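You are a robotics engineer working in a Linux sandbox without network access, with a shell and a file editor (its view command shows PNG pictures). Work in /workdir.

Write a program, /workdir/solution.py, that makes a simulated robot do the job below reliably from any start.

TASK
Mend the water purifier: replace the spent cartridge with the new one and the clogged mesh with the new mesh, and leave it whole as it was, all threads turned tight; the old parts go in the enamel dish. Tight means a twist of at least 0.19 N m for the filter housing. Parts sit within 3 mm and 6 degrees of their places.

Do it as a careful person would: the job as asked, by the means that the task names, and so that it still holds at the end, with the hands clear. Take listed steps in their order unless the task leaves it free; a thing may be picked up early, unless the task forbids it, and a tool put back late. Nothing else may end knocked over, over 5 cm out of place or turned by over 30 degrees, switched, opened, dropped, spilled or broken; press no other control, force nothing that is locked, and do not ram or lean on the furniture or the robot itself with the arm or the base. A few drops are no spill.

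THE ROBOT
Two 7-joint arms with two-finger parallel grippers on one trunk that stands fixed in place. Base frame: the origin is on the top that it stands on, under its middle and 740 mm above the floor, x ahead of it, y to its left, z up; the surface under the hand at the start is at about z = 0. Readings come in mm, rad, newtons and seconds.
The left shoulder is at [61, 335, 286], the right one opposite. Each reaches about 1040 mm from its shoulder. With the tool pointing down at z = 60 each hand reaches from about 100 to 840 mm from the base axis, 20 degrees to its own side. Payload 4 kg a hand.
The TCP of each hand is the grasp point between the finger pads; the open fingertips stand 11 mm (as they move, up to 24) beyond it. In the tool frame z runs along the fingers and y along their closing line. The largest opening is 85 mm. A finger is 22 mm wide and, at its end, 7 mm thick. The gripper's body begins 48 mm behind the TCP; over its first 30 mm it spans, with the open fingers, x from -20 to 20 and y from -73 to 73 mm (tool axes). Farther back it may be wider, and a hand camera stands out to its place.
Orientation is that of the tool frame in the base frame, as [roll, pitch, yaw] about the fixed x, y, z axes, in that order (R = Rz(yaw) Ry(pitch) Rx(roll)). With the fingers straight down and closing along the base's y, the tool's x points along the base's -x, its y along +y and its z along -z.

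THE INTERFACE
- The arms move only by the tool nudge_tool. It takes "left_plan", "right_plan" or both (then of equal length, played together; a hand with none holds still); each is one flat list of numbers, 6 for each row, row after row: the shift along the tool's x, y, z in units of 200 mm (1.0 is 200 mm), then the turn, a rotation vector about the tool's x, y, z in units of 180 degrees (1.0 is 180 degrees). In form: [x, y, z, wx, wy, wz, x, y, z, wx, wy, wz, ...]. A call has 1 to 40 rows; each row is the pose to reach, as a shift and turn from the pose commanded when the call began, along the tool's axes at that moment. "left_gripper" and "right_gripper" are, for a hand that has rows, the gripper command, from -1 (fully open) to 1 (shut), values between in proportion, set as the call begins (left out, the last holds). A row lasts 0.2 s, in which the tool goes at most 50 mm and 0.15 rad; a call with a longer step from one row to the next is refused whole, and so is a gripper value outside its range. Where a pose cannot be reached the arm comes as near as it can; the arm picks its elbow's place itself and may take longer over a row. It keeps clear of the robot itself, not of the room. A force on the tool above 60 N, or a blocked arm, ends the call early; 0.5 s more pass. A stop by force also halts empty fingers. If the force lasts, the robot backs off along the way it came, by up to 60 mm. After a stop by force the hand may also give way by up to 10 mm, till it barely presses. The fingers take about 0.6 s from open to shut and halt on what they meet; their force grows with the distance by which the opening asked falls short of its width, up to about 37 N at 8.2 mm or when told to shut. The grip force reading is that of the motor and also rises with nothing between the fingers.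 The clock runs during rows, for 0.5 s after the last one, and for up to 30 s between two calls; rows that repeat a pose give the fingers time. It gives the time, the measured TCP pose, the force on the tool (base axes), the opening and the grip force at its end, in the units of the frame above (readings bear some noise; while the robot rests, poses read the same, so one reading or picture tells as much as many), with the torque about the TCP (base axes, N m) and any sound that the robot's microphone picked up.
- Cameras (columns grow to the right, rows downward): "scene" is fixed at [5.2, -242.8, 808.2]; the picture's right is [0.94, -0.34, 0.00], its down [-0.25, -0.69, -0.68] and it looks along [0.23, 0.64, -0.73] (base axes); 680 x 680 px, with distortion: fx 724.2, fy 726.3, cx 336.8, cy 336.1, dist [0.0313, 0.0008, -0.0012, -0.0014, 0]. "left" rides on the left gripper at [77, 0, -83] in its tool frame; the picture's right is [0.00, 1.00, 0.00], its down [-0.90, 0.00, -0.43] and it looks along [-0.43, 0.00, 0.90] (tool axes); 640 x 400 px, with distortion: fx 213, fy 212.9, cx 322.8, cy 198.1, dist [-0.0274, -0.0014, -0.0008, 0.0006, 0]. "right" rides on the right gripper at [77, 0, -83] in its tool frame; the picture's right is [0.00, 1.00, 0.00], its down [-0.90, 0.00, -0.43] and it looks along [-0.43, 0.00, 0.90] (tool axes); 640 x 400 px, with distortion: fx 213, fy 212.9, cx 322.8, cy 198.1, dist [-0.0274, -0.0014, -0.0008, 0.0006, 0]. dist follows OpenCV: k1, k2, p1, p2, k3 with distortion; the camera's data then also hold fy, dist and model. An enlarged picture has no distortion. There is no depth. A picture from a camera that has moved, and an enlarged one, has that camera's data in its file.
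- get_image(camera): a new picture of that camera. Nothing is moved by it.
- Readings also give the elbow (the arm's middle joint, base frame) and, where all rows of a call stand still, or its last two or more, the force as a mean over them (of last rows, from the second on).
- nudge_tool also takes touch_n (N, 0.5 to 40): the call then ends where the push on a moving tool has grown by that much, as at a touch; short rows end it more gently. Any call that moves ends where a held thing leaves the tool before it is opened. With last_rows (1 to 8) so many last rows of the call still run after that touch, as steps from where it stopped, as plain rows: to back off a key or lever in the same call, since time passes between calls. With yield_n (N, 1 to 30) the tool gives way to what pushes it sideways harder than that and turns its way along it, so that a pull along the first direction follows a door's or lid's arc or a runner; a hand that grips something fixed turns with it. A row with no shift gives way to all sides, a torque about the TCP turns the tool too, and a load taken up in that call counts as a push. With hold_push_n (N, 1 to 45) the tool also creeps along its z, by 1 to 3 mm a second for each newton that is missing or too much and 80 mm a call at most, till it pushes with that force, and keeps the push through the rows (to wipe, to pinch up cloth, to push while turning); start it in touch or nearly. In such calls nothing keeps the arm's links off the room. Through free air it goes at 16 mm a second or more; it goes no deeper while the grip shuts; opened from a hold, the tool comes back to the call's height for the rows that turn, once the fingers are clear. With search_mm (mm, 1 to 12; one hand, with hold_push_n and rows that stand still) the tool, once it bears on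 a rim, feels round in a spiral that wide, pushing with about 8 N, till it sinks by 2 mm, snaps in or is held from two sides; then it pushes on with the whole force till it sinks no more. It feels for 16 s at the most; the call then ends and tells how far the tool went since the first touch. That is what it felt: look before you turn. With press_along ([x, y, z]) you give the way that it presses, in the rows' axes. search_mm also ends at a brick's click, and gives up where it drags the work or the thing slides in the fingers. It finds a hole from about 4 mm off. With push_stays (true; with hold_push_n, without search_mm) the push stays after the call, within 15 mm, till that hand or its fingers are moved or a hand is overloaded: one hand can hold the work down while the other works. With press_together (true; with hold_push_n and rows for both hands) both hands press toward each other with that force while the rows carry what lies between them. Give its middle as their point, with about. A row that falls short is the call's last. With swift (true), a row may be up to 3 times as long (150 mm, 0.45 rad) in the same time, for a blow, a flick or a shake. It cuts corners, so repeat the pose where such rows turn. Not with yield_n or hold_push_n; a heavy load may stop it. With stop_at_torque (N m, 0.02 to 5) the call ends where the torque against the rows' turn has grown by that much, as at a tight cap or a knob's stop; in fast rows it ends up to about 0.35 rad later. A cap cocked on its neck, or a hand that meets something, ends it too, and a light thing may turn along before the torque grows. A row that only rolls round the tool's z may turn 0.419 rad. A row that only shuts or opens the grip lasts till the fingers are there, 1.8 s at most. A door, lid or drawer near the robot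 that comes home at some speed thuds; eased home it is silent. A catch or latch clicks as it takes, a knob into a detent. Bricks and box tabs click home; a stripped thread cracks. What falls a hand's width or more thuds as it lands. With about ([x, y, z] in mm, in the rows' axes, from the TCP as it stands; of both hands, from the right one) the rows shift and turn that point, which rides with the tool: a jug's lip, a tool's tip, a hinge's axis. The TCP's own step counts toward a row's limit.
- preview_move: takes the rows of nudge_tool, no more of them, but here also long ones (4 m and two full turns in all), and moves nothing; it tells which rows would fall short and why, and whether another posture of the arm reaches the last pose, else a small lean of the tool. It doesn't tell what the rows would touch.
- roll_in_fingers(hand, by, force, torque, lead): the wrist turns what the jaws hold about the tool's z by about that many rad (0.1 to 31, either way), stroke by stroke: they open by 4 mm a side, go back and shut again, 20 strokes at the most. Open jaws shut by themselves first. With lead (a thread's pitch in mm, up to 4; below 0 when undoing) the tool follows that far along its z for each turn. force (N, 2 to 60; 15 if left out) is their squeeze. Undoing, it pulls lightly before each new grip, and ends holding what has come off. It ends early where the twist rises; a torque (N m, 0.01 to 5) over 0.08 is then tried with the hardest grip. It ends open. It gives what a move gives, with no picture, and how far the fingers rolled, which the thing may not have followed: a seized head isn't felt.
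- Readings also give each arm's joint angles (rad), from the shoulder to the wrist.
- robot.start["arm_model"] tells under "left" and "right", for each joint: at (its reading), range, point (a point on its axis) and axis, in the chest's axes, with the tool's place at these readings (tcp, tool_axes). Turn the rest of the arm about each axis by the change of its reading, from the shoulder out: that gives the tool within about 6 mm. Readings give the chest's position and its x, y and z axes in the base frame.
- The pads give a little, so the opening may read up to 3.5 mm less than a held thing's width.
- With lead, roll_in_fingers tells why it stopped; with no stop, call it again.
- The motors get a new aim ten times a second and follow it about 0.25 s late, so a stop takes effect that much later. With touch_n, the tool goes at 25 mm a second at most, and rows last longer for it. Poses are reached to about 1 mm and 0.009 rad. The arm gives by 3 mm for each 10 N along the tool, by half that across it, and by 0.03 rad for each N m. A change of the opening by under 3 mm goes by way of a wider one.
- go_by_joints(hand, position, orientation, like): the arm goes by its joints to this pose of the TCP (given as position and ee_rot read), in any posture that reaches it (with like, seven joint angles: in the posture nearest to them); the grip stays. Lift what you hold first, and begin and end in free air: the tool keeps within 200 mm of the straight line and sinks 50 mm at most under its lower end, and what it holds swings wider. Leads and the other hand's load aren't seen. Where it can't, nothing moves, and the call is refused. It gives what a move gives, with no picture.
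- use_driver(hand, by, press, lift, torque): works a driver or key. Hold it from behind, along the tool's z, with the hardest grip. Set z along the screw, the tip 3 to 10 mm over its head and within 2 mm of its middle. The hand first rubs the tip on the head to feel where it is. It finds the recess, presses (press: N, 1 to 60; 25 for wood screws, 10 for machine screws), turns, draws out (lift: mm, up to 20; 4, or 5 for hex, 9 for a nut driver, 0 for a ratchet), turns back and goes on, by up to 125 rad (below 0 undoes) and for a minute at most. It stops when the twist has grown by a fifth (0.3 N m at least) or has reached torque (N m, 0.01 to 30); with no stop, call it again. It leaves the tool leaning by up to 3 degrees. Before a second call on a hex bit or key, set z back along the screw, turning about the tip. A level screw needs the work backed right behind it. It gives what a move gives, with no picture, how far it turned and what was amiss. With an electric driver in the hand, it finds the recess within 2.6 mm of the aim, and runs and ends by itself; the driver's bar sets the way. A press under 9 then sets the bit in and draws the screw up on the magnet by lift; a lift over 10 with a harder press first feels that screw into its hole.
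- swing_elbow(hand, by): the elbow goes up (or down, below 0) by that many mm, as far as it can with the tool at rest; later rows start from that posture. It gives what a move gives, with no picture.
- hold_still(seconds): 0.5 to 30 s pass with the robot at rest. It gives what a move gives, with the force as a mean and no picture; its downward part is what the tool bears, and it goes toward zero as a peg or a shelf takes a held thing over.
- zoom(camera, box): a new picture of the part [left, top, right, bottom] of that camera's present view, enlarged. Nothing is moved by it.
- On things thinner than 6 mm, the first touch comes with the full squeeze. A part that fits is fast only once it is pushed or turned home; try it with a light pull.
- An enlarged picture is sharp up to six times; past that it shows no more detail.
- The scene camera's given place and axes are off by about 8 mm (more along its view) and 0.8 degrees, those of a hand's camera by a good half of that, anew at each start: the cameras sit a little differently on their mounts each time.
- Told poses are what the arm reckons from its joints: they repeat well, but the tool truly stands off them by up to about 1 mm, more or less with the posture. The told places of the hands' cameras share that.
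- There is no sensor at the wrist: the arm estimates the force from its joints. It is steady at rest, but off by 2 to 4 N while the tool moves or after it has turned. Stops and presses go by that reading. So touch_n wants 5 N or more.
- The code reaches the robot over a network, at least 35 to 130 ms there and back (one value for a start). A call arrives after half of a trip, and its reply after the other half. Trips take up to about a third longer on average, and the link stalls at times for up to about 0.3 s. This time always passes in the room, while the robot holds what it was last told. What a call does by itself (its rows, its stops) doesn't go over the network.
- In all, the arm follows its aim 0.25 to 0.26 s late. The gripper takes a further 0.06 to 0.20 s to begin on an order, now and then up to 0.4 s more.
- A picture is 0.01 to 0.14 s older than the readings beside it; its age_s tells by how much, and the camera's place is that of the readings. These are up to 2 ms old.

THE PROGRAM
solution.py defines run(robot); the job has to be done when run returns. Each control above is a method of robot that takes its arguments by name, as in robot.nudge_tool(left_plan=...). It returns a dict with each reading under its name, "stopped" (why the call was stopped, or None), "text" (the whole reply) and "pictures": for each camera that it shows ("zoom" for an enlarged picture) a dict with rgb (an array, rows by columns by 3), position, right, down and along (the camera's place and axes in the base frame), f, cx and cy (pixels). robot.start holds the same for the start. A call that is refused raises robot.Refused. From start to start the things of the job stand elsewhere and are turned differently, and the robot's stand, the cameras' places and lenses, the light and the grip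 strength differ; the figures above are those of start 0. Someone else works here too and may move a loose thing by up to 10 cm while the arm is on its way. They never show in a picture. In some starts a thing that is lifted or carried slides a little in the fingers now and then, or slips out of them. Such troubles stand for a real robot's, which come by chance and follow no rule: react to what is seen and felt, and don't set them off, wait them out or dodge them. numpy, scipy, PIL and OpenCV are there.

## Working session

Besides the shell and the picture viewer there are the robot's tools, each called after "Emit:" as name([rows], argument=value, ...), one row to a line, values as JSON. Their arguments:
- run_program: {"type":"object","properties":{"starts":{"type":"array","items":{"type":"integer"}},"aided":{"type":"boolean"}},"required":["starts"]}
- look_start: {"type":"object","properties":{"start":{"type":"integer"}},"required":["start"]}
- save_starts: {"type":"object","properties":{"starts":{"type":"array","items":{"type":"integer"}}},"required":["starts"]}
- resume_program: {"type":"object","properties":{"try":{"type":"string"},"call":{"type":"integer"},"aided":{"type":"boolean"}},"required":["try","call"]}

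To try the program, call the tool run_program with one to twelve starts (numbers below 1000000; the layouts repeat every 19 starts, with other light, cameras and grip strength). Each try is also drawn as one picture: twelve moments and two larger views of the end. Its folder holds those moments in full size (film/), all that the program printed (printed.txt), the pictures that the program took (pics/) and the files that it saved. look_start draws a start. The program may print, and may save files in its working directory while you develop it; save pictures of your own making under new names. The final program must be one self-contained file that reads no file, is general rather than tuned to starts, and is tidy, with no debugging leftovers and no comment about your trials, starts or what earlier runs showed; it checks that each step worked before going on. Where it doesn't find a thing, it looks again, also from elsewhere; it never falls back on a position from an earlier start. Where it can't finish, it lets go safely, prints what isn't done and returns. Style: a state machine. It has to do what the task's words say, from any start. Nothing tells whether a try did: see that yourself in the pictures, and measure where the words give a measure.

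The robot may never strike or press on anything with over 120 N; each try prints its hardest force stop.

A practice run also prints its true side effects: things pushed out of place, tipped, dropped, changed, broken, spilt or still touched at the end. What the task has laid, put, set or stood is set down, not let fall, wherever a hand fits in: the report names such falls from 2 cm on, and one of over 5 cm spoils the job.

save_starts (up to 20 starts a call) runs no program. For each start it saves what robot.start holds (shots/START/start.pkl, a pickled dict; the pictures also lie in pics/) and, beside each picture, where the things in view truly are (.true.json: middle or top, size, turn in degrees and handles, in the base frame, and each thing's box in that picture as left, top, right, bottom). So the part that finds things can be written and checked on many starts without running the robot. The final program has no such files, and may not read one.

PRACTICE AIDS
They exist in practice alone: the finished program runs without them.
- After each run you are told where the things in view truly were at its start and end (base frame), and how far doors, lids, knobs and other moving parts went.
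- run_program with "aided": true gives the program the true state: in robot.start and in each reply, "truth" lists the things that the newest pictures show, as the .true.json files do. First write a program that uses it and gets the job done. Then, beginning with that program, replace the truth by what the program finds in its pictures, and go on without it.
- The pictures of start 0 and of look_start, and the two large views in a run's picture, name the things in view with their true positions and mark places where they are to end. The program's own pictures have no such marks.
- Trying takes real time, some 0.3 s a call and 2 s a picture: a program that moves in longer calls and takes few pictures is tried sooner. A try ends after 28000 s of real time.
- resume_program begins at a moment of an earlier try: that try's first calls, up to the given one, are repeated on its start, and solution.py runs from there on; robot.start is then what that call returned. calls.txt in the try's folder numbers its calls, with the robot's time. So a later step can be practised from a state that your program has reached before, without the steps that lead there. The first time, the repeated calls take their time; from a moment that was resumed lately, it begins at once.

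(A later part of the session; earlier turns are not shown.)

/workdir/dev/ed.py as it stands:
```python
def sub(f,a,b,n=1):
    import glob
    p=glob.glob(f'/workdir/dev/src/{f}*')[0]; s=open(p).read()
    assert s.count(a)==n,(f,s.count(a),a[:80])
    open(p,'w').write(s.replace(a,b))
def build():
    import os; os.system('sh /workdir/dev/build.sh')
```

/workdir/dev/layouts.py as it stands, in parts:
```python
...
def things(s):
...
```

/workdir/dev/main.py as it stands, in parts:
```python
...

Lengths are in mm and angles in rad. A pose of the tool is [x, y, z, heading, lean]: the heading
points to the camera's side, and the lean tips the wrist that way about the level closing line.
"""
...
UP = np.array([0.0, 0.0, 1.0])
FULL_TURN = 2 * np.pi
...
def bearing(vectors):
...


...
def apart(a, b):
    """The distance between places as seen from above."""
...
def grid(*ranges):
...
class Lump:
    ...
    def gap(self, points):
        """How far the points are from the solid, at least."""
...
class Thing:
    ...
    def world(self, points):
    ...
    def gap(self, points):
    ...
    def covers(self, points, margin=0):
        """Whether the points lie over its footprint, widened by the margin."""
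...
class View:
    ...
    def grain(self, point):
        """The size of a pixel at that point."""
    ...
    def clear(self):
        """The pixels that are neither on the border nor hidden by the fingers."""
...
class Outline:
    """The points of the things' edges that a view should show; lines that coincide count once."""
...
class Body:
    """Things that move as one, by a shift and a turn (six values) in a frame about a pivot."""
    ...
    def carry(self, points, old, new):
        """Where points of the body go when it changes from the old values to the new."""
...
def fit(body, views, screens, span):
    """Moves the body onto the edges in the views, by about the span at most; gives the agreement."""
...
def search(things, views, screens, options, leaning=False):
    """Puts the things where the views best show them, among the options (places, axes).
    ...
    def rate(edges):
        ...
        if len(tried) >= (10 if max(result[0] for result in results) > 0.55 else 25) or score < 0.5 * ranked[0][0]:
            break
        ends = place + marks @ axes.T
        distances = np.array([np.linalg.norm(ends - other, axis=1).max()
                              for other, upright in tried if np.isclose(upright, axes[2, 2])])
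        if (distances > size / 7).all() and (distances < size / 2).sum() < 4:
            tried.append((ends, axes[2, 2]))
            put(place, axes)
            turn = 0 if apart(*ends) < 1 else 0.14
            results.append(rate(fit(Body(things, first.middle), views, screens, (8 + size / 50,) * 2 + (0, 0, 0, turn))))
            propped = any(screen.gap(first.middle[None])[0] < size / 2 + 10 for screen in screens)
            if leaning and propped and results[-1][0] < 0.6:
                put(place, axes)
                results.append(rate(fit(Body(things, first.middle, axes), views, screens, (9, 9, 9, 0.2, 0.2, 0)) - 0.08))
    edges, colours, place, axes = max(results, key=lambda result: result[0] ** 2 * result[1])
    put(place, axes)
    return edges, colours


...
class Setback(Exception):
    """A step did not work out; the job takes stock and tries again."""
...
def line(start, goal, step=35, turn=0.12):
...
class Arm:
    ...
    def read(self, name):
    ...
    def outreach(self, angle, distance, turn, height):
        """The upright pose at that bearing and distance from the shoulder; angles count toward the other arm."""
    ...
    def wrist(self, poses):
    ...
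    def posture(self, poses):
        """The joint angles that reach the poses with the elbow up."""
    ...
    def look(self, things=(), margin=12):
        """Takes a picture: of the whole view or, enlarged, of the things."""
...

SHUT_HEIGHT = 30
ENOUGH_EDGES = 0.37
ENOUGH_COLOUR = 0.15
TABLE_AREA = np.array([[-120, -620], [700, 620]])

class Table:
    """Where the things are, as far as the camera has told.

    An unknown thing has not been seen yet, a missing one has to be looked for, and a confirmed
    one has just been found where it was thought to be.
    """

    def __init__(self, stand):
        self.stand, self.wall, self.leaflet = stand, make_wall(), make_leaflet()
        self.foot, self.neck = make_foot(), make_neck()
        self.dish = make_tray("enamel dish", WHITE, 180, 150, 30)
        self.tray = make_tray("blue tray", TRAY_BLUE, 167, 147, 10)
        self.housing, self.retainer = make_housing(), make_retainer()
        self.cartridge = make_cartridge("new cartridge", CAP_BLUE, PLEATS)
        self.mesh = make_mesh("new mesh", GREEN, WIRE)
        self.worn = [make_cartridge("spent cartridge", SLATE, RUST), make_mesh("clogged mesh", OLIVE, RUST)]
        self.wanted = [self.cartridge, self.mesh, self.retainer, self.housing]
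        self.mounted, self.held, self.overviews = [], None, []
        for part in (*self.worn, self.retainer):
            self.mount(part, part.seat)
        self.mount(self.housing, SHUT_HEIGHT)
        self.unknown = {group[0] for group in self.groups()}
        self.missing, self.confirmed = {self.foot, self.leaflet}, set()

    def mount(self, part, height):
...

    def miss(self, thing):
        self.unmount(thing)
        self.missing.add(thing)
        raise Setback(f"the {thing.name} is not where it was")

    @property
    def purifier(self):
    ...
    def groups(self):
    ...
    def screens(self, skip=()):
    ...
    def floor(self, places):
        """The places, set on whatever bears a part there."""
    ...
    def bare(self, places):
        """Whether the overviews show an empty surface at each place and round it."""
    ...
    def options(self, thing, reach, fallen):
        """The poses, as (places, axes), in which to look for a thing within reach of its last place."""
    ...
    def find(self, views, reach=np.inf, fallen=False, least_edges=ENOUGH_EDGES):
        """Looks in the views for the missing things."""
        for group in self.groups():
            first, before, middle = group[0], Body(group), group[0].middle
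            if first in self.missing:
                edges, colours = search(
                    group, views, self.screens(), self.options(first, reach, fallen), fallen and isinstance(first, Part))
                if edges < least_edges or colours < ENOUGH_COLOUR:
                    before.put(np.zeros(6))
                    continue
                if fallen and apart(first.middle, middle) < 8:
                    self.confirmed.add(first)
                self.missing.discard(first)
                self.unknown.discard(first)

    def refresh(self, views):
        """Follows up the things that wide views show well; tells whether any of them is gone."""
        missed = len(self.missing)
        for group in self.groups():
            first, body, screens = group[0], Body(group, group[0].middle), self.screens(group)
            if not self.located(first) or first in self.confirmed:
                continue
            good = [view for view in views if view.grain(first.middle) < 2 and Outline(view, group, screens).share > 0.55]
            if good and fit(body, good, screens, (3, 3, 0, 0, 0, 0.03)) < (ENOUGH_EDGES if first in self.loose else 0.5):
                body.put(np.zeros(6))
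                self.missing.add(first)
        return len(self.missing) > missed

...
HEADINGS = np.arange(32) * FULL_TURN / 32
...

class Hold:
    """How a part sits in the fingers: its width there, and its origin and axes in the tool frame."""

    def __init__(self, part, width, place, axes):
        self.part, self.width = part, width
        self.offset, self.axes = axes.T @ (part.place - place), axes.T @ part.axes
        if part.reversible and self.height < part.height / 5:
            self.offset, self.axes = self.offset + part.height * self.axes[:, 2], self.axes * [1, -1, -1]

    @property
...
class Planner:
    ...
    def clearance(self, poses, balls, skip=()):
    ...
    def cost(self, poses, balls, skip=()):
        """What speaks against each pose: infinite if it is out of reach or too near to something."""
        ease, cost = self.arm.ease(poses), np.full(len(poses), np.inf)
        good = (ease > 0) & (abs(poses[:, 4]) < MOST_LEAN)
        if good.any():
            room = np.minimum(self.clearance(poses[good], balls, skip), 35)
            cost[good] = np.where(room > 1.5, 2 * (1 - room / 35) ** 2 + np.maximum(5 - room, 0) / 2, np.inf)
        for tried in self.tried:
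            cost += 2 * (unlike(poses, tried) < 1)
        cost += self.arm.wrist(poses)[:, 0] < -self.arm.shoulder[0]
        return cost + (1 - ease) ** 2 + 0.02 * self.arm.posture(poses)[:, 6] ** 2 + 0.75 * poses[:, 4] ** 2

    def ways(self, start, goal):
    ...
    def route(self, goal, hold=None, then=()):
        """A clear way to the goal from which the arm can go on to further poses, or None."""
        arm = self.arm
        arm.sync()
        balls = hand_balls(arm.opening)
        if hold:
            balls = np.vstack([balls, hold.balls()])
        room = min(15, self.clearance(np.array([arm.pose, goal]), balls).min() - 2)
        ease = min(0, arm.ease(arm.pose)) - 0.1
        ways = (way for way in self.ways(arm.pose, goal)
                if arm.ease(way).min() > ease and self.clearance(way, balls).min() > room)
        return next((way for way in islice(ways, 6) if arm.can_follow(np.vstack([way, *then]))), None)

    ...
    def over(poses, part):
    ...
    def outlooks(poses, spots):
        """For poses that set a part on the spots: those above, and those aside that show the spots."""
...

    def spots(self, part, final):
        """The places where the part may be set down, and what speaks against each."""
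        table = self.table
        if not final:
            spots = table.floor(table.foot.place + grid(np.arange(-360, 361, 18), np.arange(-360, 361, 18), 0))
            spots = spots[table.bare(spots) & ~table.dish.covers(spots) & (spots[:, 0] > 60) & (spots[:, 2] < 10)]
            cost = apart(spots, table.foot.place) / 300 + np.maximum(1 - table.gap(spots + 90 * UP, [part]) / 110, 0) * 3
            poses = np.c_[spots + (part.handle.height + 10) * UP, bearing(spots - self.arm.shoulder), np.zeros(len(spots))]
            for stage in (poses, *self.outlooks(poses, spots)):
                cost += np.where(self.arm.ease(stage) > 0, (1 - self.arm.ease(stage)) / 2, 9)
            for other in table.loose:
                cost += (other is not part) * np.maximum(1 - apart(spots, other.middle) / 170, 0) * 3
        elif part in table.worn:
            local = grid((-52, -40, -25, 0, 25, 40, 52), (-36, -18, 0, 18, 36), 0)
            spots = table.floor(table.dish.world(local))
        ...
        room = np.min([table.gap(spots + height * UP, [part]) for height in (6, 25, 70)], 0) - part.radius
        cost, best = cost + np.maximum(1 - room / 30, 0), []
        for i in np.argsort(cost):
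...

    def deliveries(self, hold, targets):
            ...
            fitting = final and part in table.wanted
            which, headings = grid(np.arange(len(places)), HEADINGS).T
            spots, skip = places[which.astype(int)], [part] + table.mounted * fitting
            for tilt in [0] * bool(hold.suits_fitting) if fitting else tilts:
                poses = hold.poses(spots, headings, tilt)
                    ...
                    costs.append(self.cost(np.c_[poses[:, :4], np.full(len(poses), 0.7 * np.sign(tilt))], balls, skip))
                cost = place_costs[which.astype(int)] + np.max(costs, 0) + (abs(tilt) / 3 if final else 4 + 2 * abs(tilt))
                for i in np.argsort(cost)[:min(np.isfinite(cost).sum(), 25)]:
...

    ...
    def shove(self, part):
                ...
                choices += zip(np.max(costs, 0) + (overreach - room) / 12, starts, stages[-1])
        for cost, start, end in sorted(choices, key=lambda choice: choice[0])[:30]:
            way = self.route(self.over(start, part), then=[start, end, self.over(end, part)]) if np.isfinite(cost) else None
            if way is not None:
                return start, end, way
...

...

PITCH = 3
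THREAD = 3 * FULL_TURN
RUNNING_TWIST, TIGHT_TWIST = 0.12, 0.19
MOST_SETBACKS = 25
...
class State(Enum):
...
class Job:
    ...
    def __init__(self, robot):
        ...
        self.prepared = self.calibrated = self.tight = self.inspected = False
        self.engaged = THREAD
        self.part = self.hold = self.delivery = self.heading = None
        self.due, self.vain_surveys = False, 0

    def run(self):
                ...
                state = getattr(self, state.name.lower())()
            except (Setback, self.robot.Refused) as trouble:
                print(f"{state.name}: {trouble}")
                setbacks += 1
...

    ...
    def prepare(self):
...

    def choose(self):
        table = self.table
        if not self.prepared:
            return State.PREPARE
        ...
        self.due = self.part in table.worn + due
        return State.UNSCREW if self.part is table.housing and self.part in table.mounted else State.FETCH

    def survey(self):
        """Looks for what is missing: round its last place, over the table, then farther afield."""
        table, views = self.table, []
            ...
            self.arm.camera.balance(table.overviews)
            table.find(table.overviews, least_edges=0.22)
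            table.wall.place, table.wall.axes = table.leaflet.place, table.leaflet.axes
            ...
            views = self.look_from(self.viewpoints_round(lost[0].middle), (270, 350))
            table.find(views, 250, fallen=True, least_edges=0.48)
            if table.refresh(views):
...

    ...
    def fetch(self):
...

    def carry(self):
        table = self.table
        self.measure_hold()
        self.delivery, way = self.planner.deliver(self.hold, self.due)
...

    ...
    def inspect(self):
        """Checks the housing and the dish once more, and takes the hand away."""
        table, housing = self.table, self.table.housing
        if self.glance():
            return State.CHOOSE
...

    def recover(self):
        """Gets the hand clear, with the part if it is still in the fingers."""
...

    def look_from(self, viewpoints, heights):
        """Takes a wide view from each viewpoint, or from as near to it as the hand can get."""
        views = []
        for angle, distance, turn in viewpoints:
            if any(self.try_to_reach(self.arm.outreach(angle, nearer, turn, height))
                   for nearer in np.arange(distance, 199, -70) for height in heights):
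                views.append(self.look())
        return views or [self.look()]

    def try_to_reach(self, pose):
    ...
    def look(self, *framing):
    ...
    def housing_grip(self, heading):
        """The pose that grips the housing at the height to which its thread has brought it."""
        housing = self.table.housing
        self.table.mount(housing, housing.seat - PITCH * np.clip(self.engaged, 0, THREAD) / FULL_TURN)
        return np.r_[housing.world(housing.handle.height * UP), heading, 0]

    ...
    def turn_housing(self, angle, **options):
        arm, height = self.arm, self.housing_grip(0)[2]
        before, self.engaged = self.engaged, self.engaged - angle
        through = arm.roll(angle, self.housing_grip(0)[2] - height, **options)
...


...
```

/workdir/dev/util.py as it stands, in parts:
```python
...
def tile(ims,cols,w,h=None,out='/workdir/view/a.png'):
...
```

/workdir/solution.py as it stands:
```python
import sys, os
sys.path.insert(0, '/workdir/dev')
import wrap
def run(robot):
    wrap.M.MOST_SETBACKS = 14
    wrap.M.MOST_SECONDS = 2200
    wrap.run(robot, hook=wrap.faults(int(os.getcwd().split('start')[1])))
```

```bash
cd /workdir/dev; cat > /tmp/m.py <<'EOF'
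from ed import *
import re
sub('b_','''            turn = 0 if apart(*ends) < 1 else 0.14
            results.append(rate(fit(Body(things, first.middle), views, screens, (8 + size / 50,) * 2 + (0, 0, 0, turn))))
''','''            shift, turn = 8 + size / 50, 0 if apart(*ends) < 1 else 0.14
            results.append(rate(fit(Body(things, first.middle), views, screens, (shift, shift, 0, 0, 0, turn))))
''')
sub('b_','''                results.append(rate(fit(Body(things, first.middle, axes), views, screens, (9, 9, 9, 0.2, 0.2, 0)) - 0.08))
''','''                edges = fit(Body(things, first.middle, axes), views, screens, (9, 9, 9, 0.2, 0.2, 0))
                results.append(rate(edges - 0.08))
''')
sub('d_','''                edges, colours = search(
                    group, views, self.screens(), self.options(first, reach, fallen), fallen and isinstance(first, Part))
''','''                options, leaning = self.options(first, reach, fallen), fallen and isinstance(first, Part)
                edges, colours = search(group, views, self.screens(), options, leaning)
''')
sub('d_','''            good = [view for view in views if view.grain(first.middle) < 2 and Outline(view, group, screens).share > 0.55]
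            if good and fit(body, good, screens, (3, 3, 0, 0, 0, 0.03)) < (ENOUGH_EDGES if first in self.loose else 0.5):
''','''            good = [view for view in views
                    if view.grain(first.middle) < 2 and Outline(view, group, screens).share > 0.55]
            least_edges = ENOUGH_EDGES if first in self.loose else CLEAR_EDGES
            if good and fit(body, good, screens, (3, 3, 0, 0, 0, 0.03)) < least_edges:
''')
sub('d_','''ENOUGH_EDGES = 0.37
''','''ROUGH_EDGES, ENOUGH_EDGES, CLEAR_EDGES = 0.22, 0.37, 0.48
''')
sub('e_','least_edges=0.48','least_edges=CLEAR_EDGES',2)
sub('e_','least_edges=0.22','least_edges=ROUGH_EDGES')
sub('d_','''    def spots(self, part, final):
        """The places where the part may be set down, and what speaks against each."""
        table = self.table
        if not final:
            spots = table.floor(table.foot.place + grid(np.arange(-360, 361, 18), np.arange(-360, 361, 18), 0))
            spots = spots[table.bare(spots) & ~table.dish.covers(spots) & (spots[:, 0] > 60) & (spots[:, 2] < 10)]
            cost = apart(spots, table.foot.place) / 300 + np.maximum(1 - table.gap(spots + 90 * UP, [part]) / 110, 0) * 3
            poses = np.c_[spots + (part.handle.height + 10) * UP, bearing(spots - self.arm.shoulder), np.zeros(len(spots))]
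            for stage in (poses, *self.outlooks(poses, spots)):
                cost += np.where(self.arm.ease(stage) > 0, (1 - self.arm.ease(stage)) / 2, 9)
            for other in table.loose:
                cost += (other is not part) * np.maximum(1 - apart(spots, other.middle) / 170, 0) * 3
        elif''','''    def spare_spots(self, part):
        """Bare places round the purifier where the part can wait, and what speaks against each."""
        arm, table, steps = self.arm, self.table, np.arange(-360, 361, 18)
        spots = table.floor(table.foot.place + grid(steps, steps, 0))
        spots = spots[table.bare(spots) & ~table.dish.covers(spots) & (spots[:, 0] > 60) & (spots[:, 2] < 10)]
        cost = apart(spots, table.foot.place) / 300 + 3 * lack(table.gap(spots + 90 * UP, [part]), 110)
        for other in table.loose:
            if other is not part:
                cost += 3 * lack(apart(spots, other.middle), 170)
        poses = np.c_[spots + (part.handle.height + 10) * UP, bearing(spots - arm.shoulder), np.zeros(len(spots))]
        for ease in map(arm.ease, (poses, *self.outlooks(poses, spots))):
            cost += np.where(ease > 0, (1 - ease) / 2, 9)
        return spots, cost

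    def spots(self, part, final):
        """The best places where the part may be set down, and what speaks against each."""
        table = self.table
        if not final:
            spots, cost = self.spare_spots(part)
        elif''')
sub('d_','cost + np.maximum(1 - room / 30, 0), []','cost + lack(room, 30), []')
sub('d_','''            room = np.minimum(self.clearance(poses[good], balls, skip), 35)
            cost[good] = np.where(room > 1.5, 2 * (1 - room / 35) ** 2 + np.maximum(5 - room, 0) / 2, np.inf)
''','''            room = self.clearance(poses[good], balls, skip)
            cost[good] = np.where(room > 1.5, 2 * lack(room, 35) ** 2 + 2.5 * lack(room, 5), np.inf)
''')
sub('d_','''        cost += self.arm.wrist(poses)[:, 0] < -self.arm.shoulder[0]
        return cost + (1 - ease) ** 2 + 0.02 * self.arm.posture(poses)[:, 6] ** 2 + 0.75 * poses[:, 4] ** 2
''','''        behind_mast = (self.arm.shoulder + self.arm.wrist(poses))[:, 0] < 0
        wrist_turn = self.arm.posture(poses)[:, 6]
        return cost + behind_mast + (1 - ease) ** 2 + 0.02 * wrist_turn ** 2 + 0.75 * poses[:, 4] ** 2
''')
sub('d_','''class Hold:
''','''def lack(amount, wanted):
    """The share by which the amount falls short of what is wanted."""
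    return np.maximum(1 - amount / wanted, 0)


class Hold:
''')
sub('d_','''            which, headings = grid(np.arange(len(places)), HEADINGS).T
            spots, skip = places[which.astype(int)], [part] + table.mounted * fitting
''','''            spots, spot_costs = places.repeat(len(HEADINGS), 0), place_costs.repeat(len(HEADINGS))
            headings, skip = np.tile(HEADINGS, len(places)), [part] + table.mounted * fitting
''')
sub('d_','cost = place_costs[which.astype(int)] + np.max','cost = spot_costs + np.max')
sub('d_','''        for cost, start, end in sorted(choices, key=lambda choice: choice[0])[:30]:
            way = self.route(self.over(start, part), then=[start, end, self.over(end, part)]) if np.isfinite(cost) else None
''','''        choices = sorted((choice for choice in choices if np.isfinite(choice[0])), key=lambda choice: choice[0])
        for _, start, end in choices[:30]:
            way = self.route(self.over(start, part), then=[start, end, self.over(end, part)])
''')
sub('e_','''        table = self.table
        before = [(group[0], group[0].world(group[0].high), group[0].place) for group in table.groups()]
        return table.refresh([self.look()]) or any(
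            max(apart(thing.world(thing.high), corner) / 2, apart(thing.place, place)) > 8 for thing, corner, place in before)
''','''        before = [(thing, thing.place, thing.world(thing.high)) for thing, *_ in self.table.groups()]
        return self.table.refresh([self.look()]) or any(
            apart(thing.place, place) > 8 or apart(thing.world(thing.high), corner) > 16
            for thing, place, corner in before)
''')
# the thread's state belongs to the table
sub('e_','''        self.engaged = THREAD
        self.part''','''        self.part''')
sub('e_','''PITCH = 3
THREAD = 3 * FULL_TURN
''','')
sub('d_','''SHUT_HEIGHT = 30
''','''SHUT_HEIGHT = 30
PITCH = 3
THREAD = 3 * FULL_TURN
''')
sub('d_','''    one has just been found where it was thought to be.
''','''    one has just been found where it was thought to be. engaged is the angle by which the housing
    is turned onto its thread.
''')
sub('d_','''        self.mounted, self.held, self.overviews = [], None, []
''','''        self.mounted, self.held, self.overviews, self.engaged = [], None, [], THREAD
''')
sub('d_','''    def miss(self, thing):
''','''    def miss(self, thing):
        """Gives the thing up for lost; a housing on its thread can only have gone with the purifier."""
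        if thing is self.housing and self.engaged > 0:
            thing = self.foot
''')
p='src/e_job.py'; s=open(p).read(); s=s.replace('self.engaged','table.engaged'); open(p,'w').write(s)
sub('e_','''        housing = self.table.housing
        self.table.mount(housing, housing.seat''','''        table, housing = self.table, self.table.housing
        table.mount(housing, housing.seat''')
sub('e_','''        arm, height = self.arm, self.housing_grip(0)[2]
''','''        """Turns the gripped housing along its thread; tells whether the stroke got to its end."""
        arm, table, height = self.arm, self.table, self.housing_grip(0)[2]
''')
sub('e_','''            return State.UNSCREW
        way = table.dish''','''            return State.UNSCREW
        if not self.tight:
            raise Setback("the housing is not tight yet")
        way = table.dish''')
sub('e_','''            except (Setback, self.robot.Refused) as trouble:
''','''            except Exception as trouble:  # Whatever has gone wrong, the hand has to be got clear.
''')
sub('e_','''        arm = self.arm
        self.recover()
''','''        arm = self.arm
        with suppress(Setback):
            self.recover()
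''')
build()
EOF
python - < /tmp/m.py; awk 'length>120' main.py; sed -n '/^class Job/,/def prepare/p;/def unscrew/,/def fetch/p;/def set_down/,/def recover/p' main.py
```

```text
class Job:
    """The state machine: the method named after a state does its work and gives the next state."""

    def __init__(self, robot):
        self.robot = robot
        self.arm, self.idle = Arm(robot, "right"), Arm(robot, "left")
        self.waiting = np.r_[self.idle.shoulder + [260, 10 * self.idle.side, 405], 0, -0.7]
        self.table = Table(make_stand([self.arm.shoulder, self.idle.shoulder], self.waiting[:3]))
        self.planner = Planner(self.arm, self.table)
        self.prepared = self.calibrated = self.tight = self.inspected = False
        self.part = self.hold = self.delivery = self.heading = None
        self.due, self.vain_surveys = False, 0

    def run(self):
        state, setbacks = State.PREPARE, 0
        while state is not State.END:
            if setbacks > MOST_SETBACKS or self.arm.reading["t"] > MOST_SECONDS:
                state = State.GIVE_UP
            try:
                state = getattr(self, state.name.lower())()
            except Exception as trouble:  # Whatever has gone wrong, the hand has to be got clear.
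                print(f"{state.name}: {trouble}")
                setbacks += 1
                state = State.END if state is State.GIVE_UP else State.RECOVER
        undone = self.undone()
        print("Not done: " + "; ".join(undone) if undone else "The purifier is mended.")

    def undone(self):
        table = self.table
        left = [f"the {part.name} is not in the dish" for part in table.worn if not table.in_dish(part)]
        left += [f"the {part.name} is not fitted" for part in table.wanted if part not in table.mounted]
        if not self.tight:
            left.append("the housing has not been turned tight")
        return left if left or self.inspected else ["the result has not been checked"]

    # -- states

    def prepare(self):
    def unscrew(self):
        """Eases the housing loose, runs it up its thread, and lifts it if the foot stays down."""
        arm, table = self.arm, self.table
        heading, sweep = self.reach_housing(1)
        self.tight = False
        for _ in range(6):
            if table.engaged > THREAD - 0.5 and self.feel_twist(heading, 0.3) > RUNNING_TWIST:
                table.engaged = THREAD - 0.3
        goal = min(-0.4, table.engaged - 1.5)
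        while table.engaged > goal + 0.01:
            self.grip_housing(heading)
            self.turn_housing(min(sweep, table.engaged - goal))
        arm.relax()
        pose = arm.pose
        arm.go(shifted(pose, 14 * UP), step=4)
        foot = Body([table.foot])
        fit(foot, [self.look()], table.screens(), (5, 5, 14, 0, 0, 0.3))
        risen = table.foot.place[2] - foot.pivot[2]
        foot.put(np.zeros(6))
        if risen > 7:
            arm.feel(shifted(pose, -3 * UP), 2, pose[2] + 2)
            raise Setback("the thread still holds")
        table.engaged = 0
        return self.take(Hold(table.housing, table.housing.handle.width, pose[:3], tool_axes(pose)))

    def fetch(self):
    def set_down(self):
        """Feels the part down onto its spot, lets go and looks how it stands."""
        arm, table, part, spot = self.arm, self.table, self.part, self.delivery.spot
        fitting = self.delivery.final and part in table.wanted
        entry = table.stack_top + 7 if fitting else spot[2] + 14
        tries = np.vstack([np.zeros((2, 3)), loop(1.5, 0, count=5)]) if fitting else np.zeros((2, 3))
        self.planner.tried.append(self.delivery.pose)
        arm.go(self.pose_for(spot, CARRY_HEIGHT))
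        self.lower(self.pose_for(spot, entry))
        self.measure_hold()
        self.check_unmoved()
        for offset in tries:
            arm.line_up(self.pose_for(spot + offset, entry - 3), self.hold.offset)
            pose = self.pose_for(spot + offset, spot[2])
            arm.feel(shifted(pose, -8 * UP), 2.5, pose[2] + 2)
            self.measure_hold()
            if fitting and part.bottom < spot[2] - 6:
                table.miss(table.foot)
            if part.bottom < spot[2] + (2.5 if fitting else 5):
                break
            entry = part.bottom + 7
            arm.go(shifted(arm.pose, 6 * UP))
        else:
            table.missing.add(table.dish if self.delivery.final and not fitting else table.foot)
            self.due = part in table.worn
            raise Setback(f"the {part.name} does not go down")
        self.let_go()
        if self.delivery.tilt:
            table.missing.add(part)
            return State.CHOOSE
        table.measure(part, self.look([part]))
        if fitting:
            if apart(part.place, spot) > 4 or part.place[2] > spot[2] + 3 or part.axes[2, 2] < 0.997:
                raise Setback(f"the {part.name} is not in its seat")
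            table.mount(part, part.seat)
        self.planner.tried.clear()
        table.confirmed.clear()
        return State.CHOOSE

    def tighten(self):
        """Runs the housing down its thread, then goes on in short strokes until their twists show it tight."""
        arm, table, housing = self.arm, self.table, self.table.housing
        heading, sweep = self.reach_housing(-1)
        free, hardest, excess = True, 0, 0
        while excess < 0.65 and table.engaged < THREAD + np.pi:
            if free and table.engaged < THREAD - 0.9:
                self.grip_housing(heading)
                free = self.turn_housing(-min(sweep, THREAD - 0.8 - table.engaged), stop_at_torque=0.6)
            else:
                twist = self.feel_twist(heading, -0.15)
                hardest, excess = max(hardest, twist), max(excess + twist - RUNNING_TWIST, 0)
                free = excess == 0
        print(f"The housing took a twist of {hardest:.2f} N m.")
        self.tight, table.engaged = hardest > TIGHT_TWIST, min(table.engaged, THREAD)
        arm.jaws(WIDEST)
        arm.go(self.planner.over(arm.pose, housing))
        return State.INSPECT

    def inspect(self):
        """Checks the housing and the dish once more, and takes the hand away."""
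        table, housing = self.table, self.table.housing
        if self.glance():
            return State.CHOOSE
        table.measure(housing, self.look([housing]))
        if housing.place[2] > table.foot.place[2] + SHUT_HEIGHT + 3:
            print("The housing has not come down: it is set on afresh.")
            self.part, self.due = housing, True
            return State.UNSCREW
        if not self.tight:
            raise Setback("the housing is not tight yet")
        way = table.dish.place - self.arm.shoulder
        any(self.try_to_reach(self.arm.outreach(-self.arm.side * bearing(way), distance, -1.5, 260))
            for distance in np.arange(np.hypot(*way[:2]), 200, -50))
        if self.glance():
            return State.CHOOSE
        self.try_to_reach(self.arm.outreach(*OVERVIEWS[0], 350))
        self.inspected = True
        return State.END

    def recover(self):
```

```bash
cd /workdir/dev; cat > /tmp/m.py <<'EOF'
from ed import *
sub('e_','''        any(self.try_to_reach(self.arm.outreach(-self.arm.side * bearing(way), distance, -1.5, 260))
            for distance in np.arange(np.hypot(*way[:2]), 200, -50))
''','''        self.approach(-self.arm.side * bearing(way), np.hypot(*way[:2]), -1.5, [260])
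''')
sub('e_','''    def look_from(self, viewpoints, heights):
        """Takes a wide view from each viewpoint, or from as near to it as the hand can get."""
        views = []
        for angle, distance, turn in viewpoints:
            if any(self.try_to_reach(self.arm.outreach(angle, nearer, turn, height))
                   for nearer in np.arange(distance, 199, -70) for height in heights):
                views.append(self.look())
        return views or [self.look()]
''','''    def look_from(self, viewpoints, heights):
        """Takes a wide view from each viewpoint that the hand can approach, else from where it is."""
        return [self.look() for viewpoint in viewpoints if self.approach(*viewpoint, heights)] or [self.look()]

    def approach(self, angle, distance, turn, heights):
        """Takes the hand to the viewpoint or to one nearer to the shoulder; tells whether it could."""
        return any(self.try_to_reach(self.arm.outreach(angle, nearer, turn, height))
                   for nearer in np.arange(distance, 199, -70) for height in heights)
''')
sub('e_','''    """The state machine: the method named after a state does its work and gives the next state."""
''','''    """The state machine: the method named after a state does its work and gives the next state.

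    part is the part being worked on. If it is due it goes where it belongs, else it is set aside.
    """
''')
sub('e_','''    def prepare(self):
''','''    def prepare(self):
        """Parks the idle arm and brings the working arm over the table."""
''')
sub('e_','''    def choose(self):
''','''    def choose(self):
        """Picks the next step from what is known about the things."""
''')
sub('e_','''    def fetch(self):
''','''    def fetch(self):
        """Measures the part from above, grips it and lifts it."""
''')
sub('e_','''    def carry(self):
''','''    def carry(self):
        """Takes the part to beside its spot, and measures both the hold and the spot."""
''')
sub('e_','''        """Runs the housing down its thread, then goes on in short strokes until their twists show it tight."""
''','''        """Runs the housing down its thread, then goes on in short strokes until their twists show it tight.

        One reading is noisy, so what the twists exceed that of the running thread by is summed up.
        """
''')
sub('e_','while excess < 0.65 and','while excess < SURE_EXCESS and')
sub('e_','RUNNING_TWIST, TIGHT_TWIST = 0.12, 0.19','RUNNING_TWIST, TIGHT_TWIST, SURE_EXCESS = 0.12, 0.19, 0.65')
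sub('a_','Lengths are in mm and angles in rad. A pose of the tool is [x, y, z, heading, lean]: the heading\npoints to the camera\'s side, and the lean tips the wrist that way about the level closing line.',
 'Lengths are in mm, angles in rad and twists in N m. A pose of the tool is [x, y, z, heading, lean]:\nthe heading points to the camera\'s side, and the lean tips the wrist that way about the closing line.')
build()
EOF
python - < /tmp/m.py; python t4.py | cut -c1-200 | tail -3; cp main.py ../solution.py; cp -r src src_024
```

```text
17 3s sweep 3.9 | hous h100 l0.00>0.00 (64,165) | reta h12 l0.00>0.00 (460,-303) | mesh h71 l0.00>0.00 | cart h82 l0.25>0.25 | cart h82 l0.00>0.00 | mesh h71 l0.00>0.00 | reta h12 l0.25>0.25 | hous h1
18 4s sweep 3.9 | hous h100 l0.00>0.00 (282,80) | reta h12 l0.00>0.00 (66,134) | mesh h71 l0.25>0.25 | cart h82 l0.50>0.50 | cart h82 l0.50>0.50 | mesh h71 l0.25>0.25 | reta h12 l0.00>0.00 | hous h100
Counter({'ok': 19})
```

Emit:
run_program(starts=[200,201,202,203,204,205,206,207,208,209,210,211])

```text
start 200: the program ran to its end; ended at 793 s after 483 calls; force stops 0; side effects: none; picture: runs/024_start200/film.png
truly, at the start (base frame, mm): purifier foot middle [202.0, 118.0, 56.0], turned -89.0 degrees; cartridge middle [153.0, -277.0, 51.0], turned 119.0 degrees; mesh middle [227.0, -92.0, 44.0], turned 115.0 degrees; filter housing middle [201.0, 138.0, 92.0], turned -89.0 degrees; enamel dish top [281.0, 336.0, 4.0], turned -93.0 degrees; water purifier leaflet middle [503.0, 81.0, 133.0], turned -95.0 degrees; blue tray middle [235.0, -100.0, 6.0], turned -87.0 degrees; enamel dish middle [281.0, 336.0, 15.0], turned -93.0 degrees
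truly, at the end (base frame, mm): purifier foot middle [202.0, 119.0, 56.0], turned -91.0 degrees; mesh middle [200.0, 139.0, 70.0], turned 136.0 degrees; filter housing middle [200.0, 139.0, 92.0], turned -130.0 degrees; spent cartridge middle [284.0, 375.0, 55.0], turned -102.0 degrees; clogged mesh middle [280.0, 295.0, 44.0], turned -168.0 degrees; enamel dish top [281.0, 336.0, 4.0], turned -93.0 degrees; blue tray middle [235.0, -100.0, 6.0], turned -87.0 degrees; water purifier leaflet middle [503.0, 81.0, 133.0], turned -95.0 degrees
FETCH: stopped in row 11 (right hand): the held thing left the tool; the commanded pose is now the measured one
The housing took a twist of 0.69 N m.
The purifier is mended.

start 201: the program ran to its end; ended at 725 s after 451 calls; force stops 0; side effects: none; picture: runs/024_start201/film.png
truly, at the start (base frame, mm): purifier foot middle [307.0, 116.0, 56.0], turned -118.0 degrees; cartridge middle [232.0, -70.0, 55.0], turned -71.0 degrees; mesh middle [142.0, -52.0, 44.0], turned 137.0 degrees; filter housing middle [315.0, 135.0, 92.0], turned -118.0 degrees; enamel dish top [452.0, 299.0, 4.0], turned -131.0 degrees; water purifier leaflet middle [450.0, -72.0, 133.0], turned -137.0 degrees; blue tray middle [179.0, -53.0, 6.0], turned -138.0 degrees; enamel dish middle [452.0, 299.0, 15.0], turned -131.0 degrees
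truly, at the end (base frame, mm): purifier foot middle [307.0, 118.0, 56.0], turned -118.0 degrees; filter housing middle [315.0, 136.0, 92.0], turned -165.0 degrees; spent cartridge middle [478.0, 329.0, 55.0], turned 72.0 degrees; clogged mesh middle [427.0, 268.0, 44.0], turned 108.0 degrees; enamel dish top [452.0, 299.0, 4.0], turned -131.0 degrees; water purifier leaflet middle [450.0, -72.0, 133.0], turned -137.0 degrees; blue tray middle [179.0, -53.0, 6.0], turned -138.0 degrees
The housing took a twist of 0.59 N m.
The purifier is mended.

start 202: the program ran to its end; ended at 754 s after 464 calls; force stops 0; side effects: none; picture: runs/024_start202/film.png
truly, at the start (base frame, mm): purifier foot middle [244.0, 47.0, 56.0], turned -151.0 degrees; cartridge middle [60.0, -129.0, 55.0], turned -128.0 degrees; mesh middle [20.0, -231.0, 40.0], turned 26.0 degrees; filter housing middle [261.0, 58.0, 92.0], turned -151.0 degrees; enamel dish top [390.0, 229.0, 4.0], turned -140.0 degrees; water purifier leaflet middle [422.0, -115.0, 133.0], turned -139.0 degrees; enamel dish middle [390.0, 229.0, 15.0], turned -140.0 degrees; blue tray middle [99.0, -106.0, 6.0], turned -135.0 degrees
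truly, at the end (base frame, mm): purifier foot middle [244.0, 50.0, 56.0], turned -156.0 degrees; filter housing middle [261.0, 60.0, 92.0], turned 166.0 degrees; spent cartridge middle [421.0, 252.0, 55.0], turned -27.0 degrees; clogged mesh middle [359.0, 204.0, 44.0], turned -163.0 degrees; enamel dish top [390.0, 229.0, 4.0], turned -140.0 degrees; water purifier leaflet middle [422.0, -115.0, 133.0], turned -139.0 degrees; blue tray middle [99.0, -106.0, 6.0], turned -135.0 degrees
The housing took a twist of 0.73 N m.
The purifier is mended.

start 203: the program ran to its end; ended at 994 s after 591 calls; force stops 0; side effects: none; picture: runs/024_start203/film.png
truly, at the start (base frame, mm): purifier foot middle [266.0, 154.0, 56.0], turned -127.0 degrees; cartridge middle [229.0, -62.0, 55.0], turned -118.0 degrees; mesh middle [74.0, -174.0, 40.0], turned -153.0 degrees; filter housing middle [276.0, 171.0, 92.0], turned -127.0 degrees; enamel dish top [482.0, 272.0, 4.0], turned -145.0 degrees; water purifier leaflet middle [479.0, -66.0, 133.0], turned -141.0 degrees; enamel dish middle [482.0, 272.0, 15.0], turned -145.0 degrees; blue tray middle [180.0, -50.0, 6.0], turned -139.0 degrees
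truly, at the end (base frame, mm): purifier foot middle [267.0, 155.0, 56.0], turned -127.0 degrees; cartridge middle [278.0, 172.0, 81.0], turned -100.0 degrees; filter housing middle [278.0, 172.0, 92.0], turned -60.0 degrees; spent cartridge middle [514.0, 293.0, 55.0], turned 65.0 degrees; clogged mesh middle [449.0, 249.0, 44.0], turned 89.0 degrees; enamel dish top [482.0, 272.0, 4.0], turned -145.0 degrees; water purifier leaflet middle [479.0, -66.0, 133.0], turned -141.0 degrees; blue tray middle [180.0, -50.0, 6.0], turned -139.0 degrees
FETCH: things have been moved
SET_DOWN: the filter housing does not go down
SET_DOWN: the filter housing is not where it was
The housing took a twist of 0.55 N m.
The purifier is mended.

start 204: the program ran to its end; ended at 757 s after 447 calls; force stops 0; side effects: none; picture: runs/024_start204/film.png
truly, at the start (base frame, mm): purifier foot middle [224.0, 43.0, 56.0], turned -85.0 degrees; cartridge middle [180.0, -298.0, 51.0], turned -86.0 degrees; mesh middle [226.0, -198.0, 40.0], turned 69.0 degrees; filter housing middle [220.0, 63.0, 92.0], turned -85.0 degrees; enamel dish top [306.0, 275.0, 4.0], turned -86.0 degrees; water purifier leaflet middle [545.0, 55.0, 133.0], turned -87.0 degrees; enamel dish middle [306.0, 275.0, 15.0], turned -86.0 degrees; blue tray middle [321.0, -170.0, 6.0], turned -77.0 degrees
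truly, at the end (base frame, mm): purifier foot middle [223.0, 46.0, 56.0], turned -84.0 degrees; filter housing middle [220.0, 66.0, 92.0], turned -126.0 degrees; spent cartridge middle [304.0, 314.0, 55.0], turned 140.0 degrees; clogged mesh middle [308.0, 234.0, 44.0], turned -85.0 degrees; enamel dish top [306.0, 275.0, 4.0], turned -86.0 degrees; blue tray middle [321.0, -170.0, 6.0], turned -77.0 degrees; water purifier leaflet middle [545.0, 55.0, 133.0], turned -87.0 degrees
The housing took a twist of 0.42 N m.
The purifier is mended.

start 205: the program ran to its end; ended at 817 s after 504 calls; force stops 0; side effects: none; picture: runs/024_start205/film.png
truly, at the start (base frame, mm): purifier foot middle [187.0, 97.0, 56.0], turned -88.0 degrees; cartridge middle [309.0, 152.0, 51.0], turned -158.0 degrees; mesh middle [306.0, 26.0, 40.0], turned -106.0 degrees; filter housing middle [185.0, 117.0, 92.0], turned -88.0 degrees; enamel dish top [227.0, 340.0, 4.0], turned -77.0 degrees; water purifier leaflet middle [490.0, 108.0, 133.0], turned -80.0 degrees; blue tray middle [206.0, -145.0, 6.0], turned -98.0 degrees; enamel dish middle [227.0, 340.0, 15.0], turned -77.0 degrees
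truly, at the end (base frame, mm): purifier foot middle [187.0, 100.0, 56.0], turned -89.0 degrees; cartridge middle [185.0, 119.0, 81.0], turned -147.0 degrees; mesh middle [185.0, 120.0, 70.0], turned -73.0 degrees; filter housing middle [185.0, 119.0, 92.0], turned 176.0 degrees; spent cartridge middle [218.0, 379.0, 55.0], turned -88.0 degrees; clogged mesh middle [236.0, 302.0, 44.0], turned -43.0 degrees; enamel dish top [227.0, 340.0, 4.0], turned -77.0 degrees; blue tray middle [206.0, -145.0, 6.0], turned -98.0 degrees; water purifier leaflet middle [490.0, 108.0, 133.0], turned -80.0 degrees
FETCH: the fingers missed the retainer
FETCH: stopped in row 8 (right hand): the held thing left the tool; the commanded pose is now the measured one
The housing took a twist of 0.63 N m.
The purifier is mended.

start 206: the program ran to its end; ended at 759 s after 477 calls; force stops 0; side effects: none; picture: runs/024_start206/film.png
truly, at the start (base frame, mm): purifier foot middle [185.0, 98.0, 56.0], turned -76.0 degrees; cartridge middle [243.0, -243.0, 51.0], turned -179.0 degrees; mesh middle [336.0, 60.0, 40.0], turned -14.0 degrees; filter housing middle [179.0, 117.0, 92.0], turned -76.0 degrees; enamel dish top [251.0, 342.0, 4.0], turned -97.0 degrees; water purifier leaflet middle [488.0, 69.0, 133.0], turned -87.0 degrees; blue tray middle [245.0, -105.0, 6.0], turned -90.0 degrees
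truly, at the end (base frame, mm): purifier foot middle [184.0, 101.0, 56.0], turned -77.0 degrees; mesh middle [178.0, 120.0, 70.0], turned 7.0 degrees; filter housing middle [178.0, 120.0, 92.0], turned -116.0 degrees; spent cartridge middle [253.0, 382.0, 55.0], turned -87.0 degrees; clogged mesh middle [246.0, 302.0, 44.0], turned -166.0 degrees; enamel dish top [251.0, 342.0, 4.0], turned -97.0 degrees; blue tray middle [245.0, -105.0, 6.0], turned -90.0 degrees; water purifier leaflet middle [488.0, 69.0, 133.0], turned -87.0 degrees
The housing took a twist of 0.66 N m.
The purifier is mended.

start 207: the program ran to its end; ended at 751 s after 447 calls; force stops 0; side effects: none; picture: runs/024_start207/film.png
truly, at the start (base frame, mm): purifier foot middle [210.0, 37.0, 56.0], turned -88.0 degrees; cartridge middle [350.0, 39.0, 51.0], turned 141.0 degrees; mesh middle [325.0, -177.0, 44.0], turned -156.0 degrees; filter housing middle [208.0, 57.0, 92.0], turned -88.0 degrees; enamel dish top [297.0, 297.0, 4.0], turned -79.0 degrees; water purifier leaflet middle [532.0, 18.0, 133.0], turned -99.0 degrees; blue tray middle [310.0, -195.0, 6.0], turned -92.0 degrees; enamel dish middle [297.0, 297.0, 15.0], turned -79.0 degrees
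truly, at the end (base frame, mm): purifier foot middle [210.0, 38.0, 56.0], turned -89.0 degrees; cartridge middle [208.0, 58.0, 81.0], turned 151.0 degrees; mesh middle [208.0, 59.0, 70.0], turned -122.0 degrees; filter housing middle [208.0, 58.0, 92.0], turned -134.0 degrees; spent cartridge middle [291.0, 336.0, 55.0], turned 137.0 degrees; clogged mesh middle [304.0, 258.0, 44.0], turned -77.0 degrees; enamel dish top [297.0, 297.0, 4.0], turned -79.0 degrees; blue tray middle [310.0, -195.0, 6.0], turned -92.0 degrees; water purifier leaflet middle [532.0, 18.0, 133.0], turned -99.0 degrees
The housing took a twist of 0.61 N m.
The purifier is mended.

start 208: the program ran to its end; ended at 809 s after 483 calls; force stops 0; side effects: none; picture: runs/024_start208/film.png
truly, at the start (base frame, mm): purifier foot middle [211.0, 213.0, 56.0], turned -149.0 degrees; cartridge middle [115.0, -184.0, 51.0], turned -153.0 degrees; mesh middle [40.0, -109.0, 40.0], turned 38.0 degrees; filter housing middle [228.0, 224.0, 92.0], turned -149.0 degrees; enamel dish top [460.0, 298.0, 4.0], turned -122.0 degrees; water purifier leaflet middle [517.0, -34.0, 133.0], turned -143.0 degrees; enamel dish middle [460.0, 298.0, 15.0], turned -122.0 degrees; blue tray middle [170.0, -35.0, 6.0], turned -135.0 degrees
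truly, at the end (base frame, mm): purifier foot middle [213.0, 214.0, 56.0], turned -150.0 degrees; filter housing middle [230.0, 226.0, 92.0], turned 141.0 degrees; spent cartridge middle [482.0, 331.0, 55.0], turned 113.0 degrees; clogged mesh middle [441.0, 265.0, 44.0], turned -13.0 degrees; enamel dish top [460.0, 298.0, 4.0], turned -122.0 degrees; water purifier leaflet middle [517.0, -34.0, 133.0], turned -143.0 degrees; blue tray middle [170.0, -35.0, 6.0], turned -135.0 degrees
FETCH: stopped in row 11 (right hand): the held thing left the tool; the commanded pose is now the measured one
The housing took a twist of 0.64 N m.
The purifier is mended.

start 209: the program ran to its end; ended at 801 s after 500 calls; force stops 0; side effects: none; picture: runs/024_start209/film.png
truly, at the start (base frame, mm): purifier foot middle [177.0, 160.0, 56.0], turned -89.0 degrees; cartridge middle [349.0, 188.0, 51.0], turned -157.0 degrees; mesh middle [316.0, 118.0, 40.0], turned -151.0 degrees; filter housing middle [175.0, 180.0, 92.0], turned -89.0 degrees; enamel dish top [291.0, 385.0, 4.0], turned -92.0 degrees; water purifier leaflet middle [535.0, 134.0, 133.0], turned -98.0 degrees; blue tray middle [273.0, -86.0, 6.0], turned -92.0 degrees; enamel dish middle [291.0, 385.0, 15.0], turned -92.0 degrees
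truly, at the end (base frame, mm): purifier foot middle [176.0, 163.0, 56.0], turned -91.0 degrees; cartridge middle [175.0, 183.0, 81.0], turned -136.0 degrees; mesh middle [175.0, 183.0, 70.0], turned -130.0 degrees; filter housing middle [175.0, 183.0, 92.0], turned -132.0 degrees; spent cartridge middle [292.0, 424.0, 55.0], turned 158.0 degrees; clogged mesh middle [289.0, 346.0, 44.0], turned -103.0 degrees; enamel dish top [291.0, 385.0, 4.0], turned -92.0 degrees; blue tray middle [273.0, -86.0, 6.0], turned -92.0 degrees; water purifier leaflet middle [535.0, 134.0, 133.0], turned -98.0 degrees
The housing took a twist of 0.72 N m.
The purifier is mended.

start 210: the program ran to its end; ended at 708 s after 445 calls; force stops 0; side effects: none; picture: runs/024_start210/film.png
truly, at the start (base frame, mm): purifier foot middle [147.0, -101.0, 56.0], turned -81.0 degrees; cartridge middle [201.0, -338.0, 51.0], turned -126.0 degrees; mesh middle [326.0, -196.0, 40.0], turned -87.0 degrees; filter housing middle [143.0, -81.0, 92.0], turned -81.0 degrees; enamel dish top [262.0, 110.0, 4.0], turned -97.0 degrees; water purifier leaflet middle [524.0, -77.0, 133.0], turned -79.0 degrees; blue tray middle [296.0, -305.0, 6.0], turned -90.0 degrees; enamel dish middle [262.0, 110.0, 15.0], turned -97.0 degrees
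truly, at the end (base frame, mm): purifier foot middle [145.0, -101.0, 56.0], turned -83.0 degrees; cartridge middle [141.0, -81.0, 81.0], turned -84.0 degrees; mesh middle [141.0, -80.0, 70.0], turned -10.0 degrees; filter housing middle [141.0, -81.0, 92.0], turned -82.0 degrees; spent cartridge middle [257.0, 71.0, 55.0], turned -103.0 degrees; clogged mesh middle [266.0, 151.0, 44.0], turned -115.0 degrees; enamel dish top [262.0, 110.0, 4.0], turned -97.0 degrees; water purifier leaflet middle [524.0, -77.0, 133.0], turned -79.0 degrees; blue tray middle [296.0, -305.0, 6.0], turned -90.0 degrees; enamel dish middle [262.0, 110.0, 15.0], turned -97.0 degrees
The housing took a twist of 0.60 N m.
The purifier is mended.

start 211: the program ran to its end; ended at 724 s after 445 calls; force stops 0; side effects: none; picture: runs/024_start211/film.png
truly, at the start (base frame, mm): purifier foot middle [218.0, 56.0, 56.0], turned -70.0 degrees; cartridge middle [266.0, -173.0, 55.0], turned -95.0 degrees; mesh middle [278.0, -286.0, 40.0], turned 17.0 degrees; filter housing middle [210.0, 75.0, 92.0], turned -70.0 degrees; enamel dish top [269.0, 290.0, 4.0], turned -105.0 degrees; water purifier leaflet middle [527.0, 82.0, 133.0], turned -93.0 degrees; blue tray middle [295.0, -155.0, 6.0], turned -90.0 degrees; enamel dish middle [269.0, 290.0, 15.0], turned -105.0 degrees
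truly, at the end (base frame, mm): purifier foot middle [217.0, 56.0, 56.0], turned -71.0 degrees; cartridge middle [209.0, 74.0, 81.0], turned -63.0 degrees; mesh middle [209.0, 75.0, 70.0], turned 84.0 degrees; filter housing middle [209.0, 74.0, 92.0], turned -116.0 degrees; spent cartridge middle [280.0, 328.0, 55.0], turned 156.0 degrees; clogged mesh middle [259.0, 250.0, 44.0], turned -81.0 degrees; enamel dish top [269.0, 290.0, 4.0], turned -105.0 degrees; blue tray middle [295.0, -155.0, 6.0], turned -90.0 degrees; water purifier leaflet middle [527.0, 82.0, 133.0], turned -93.0 degrees
The housing took a twist of 0.65 N m.
The purifier is mended.
```

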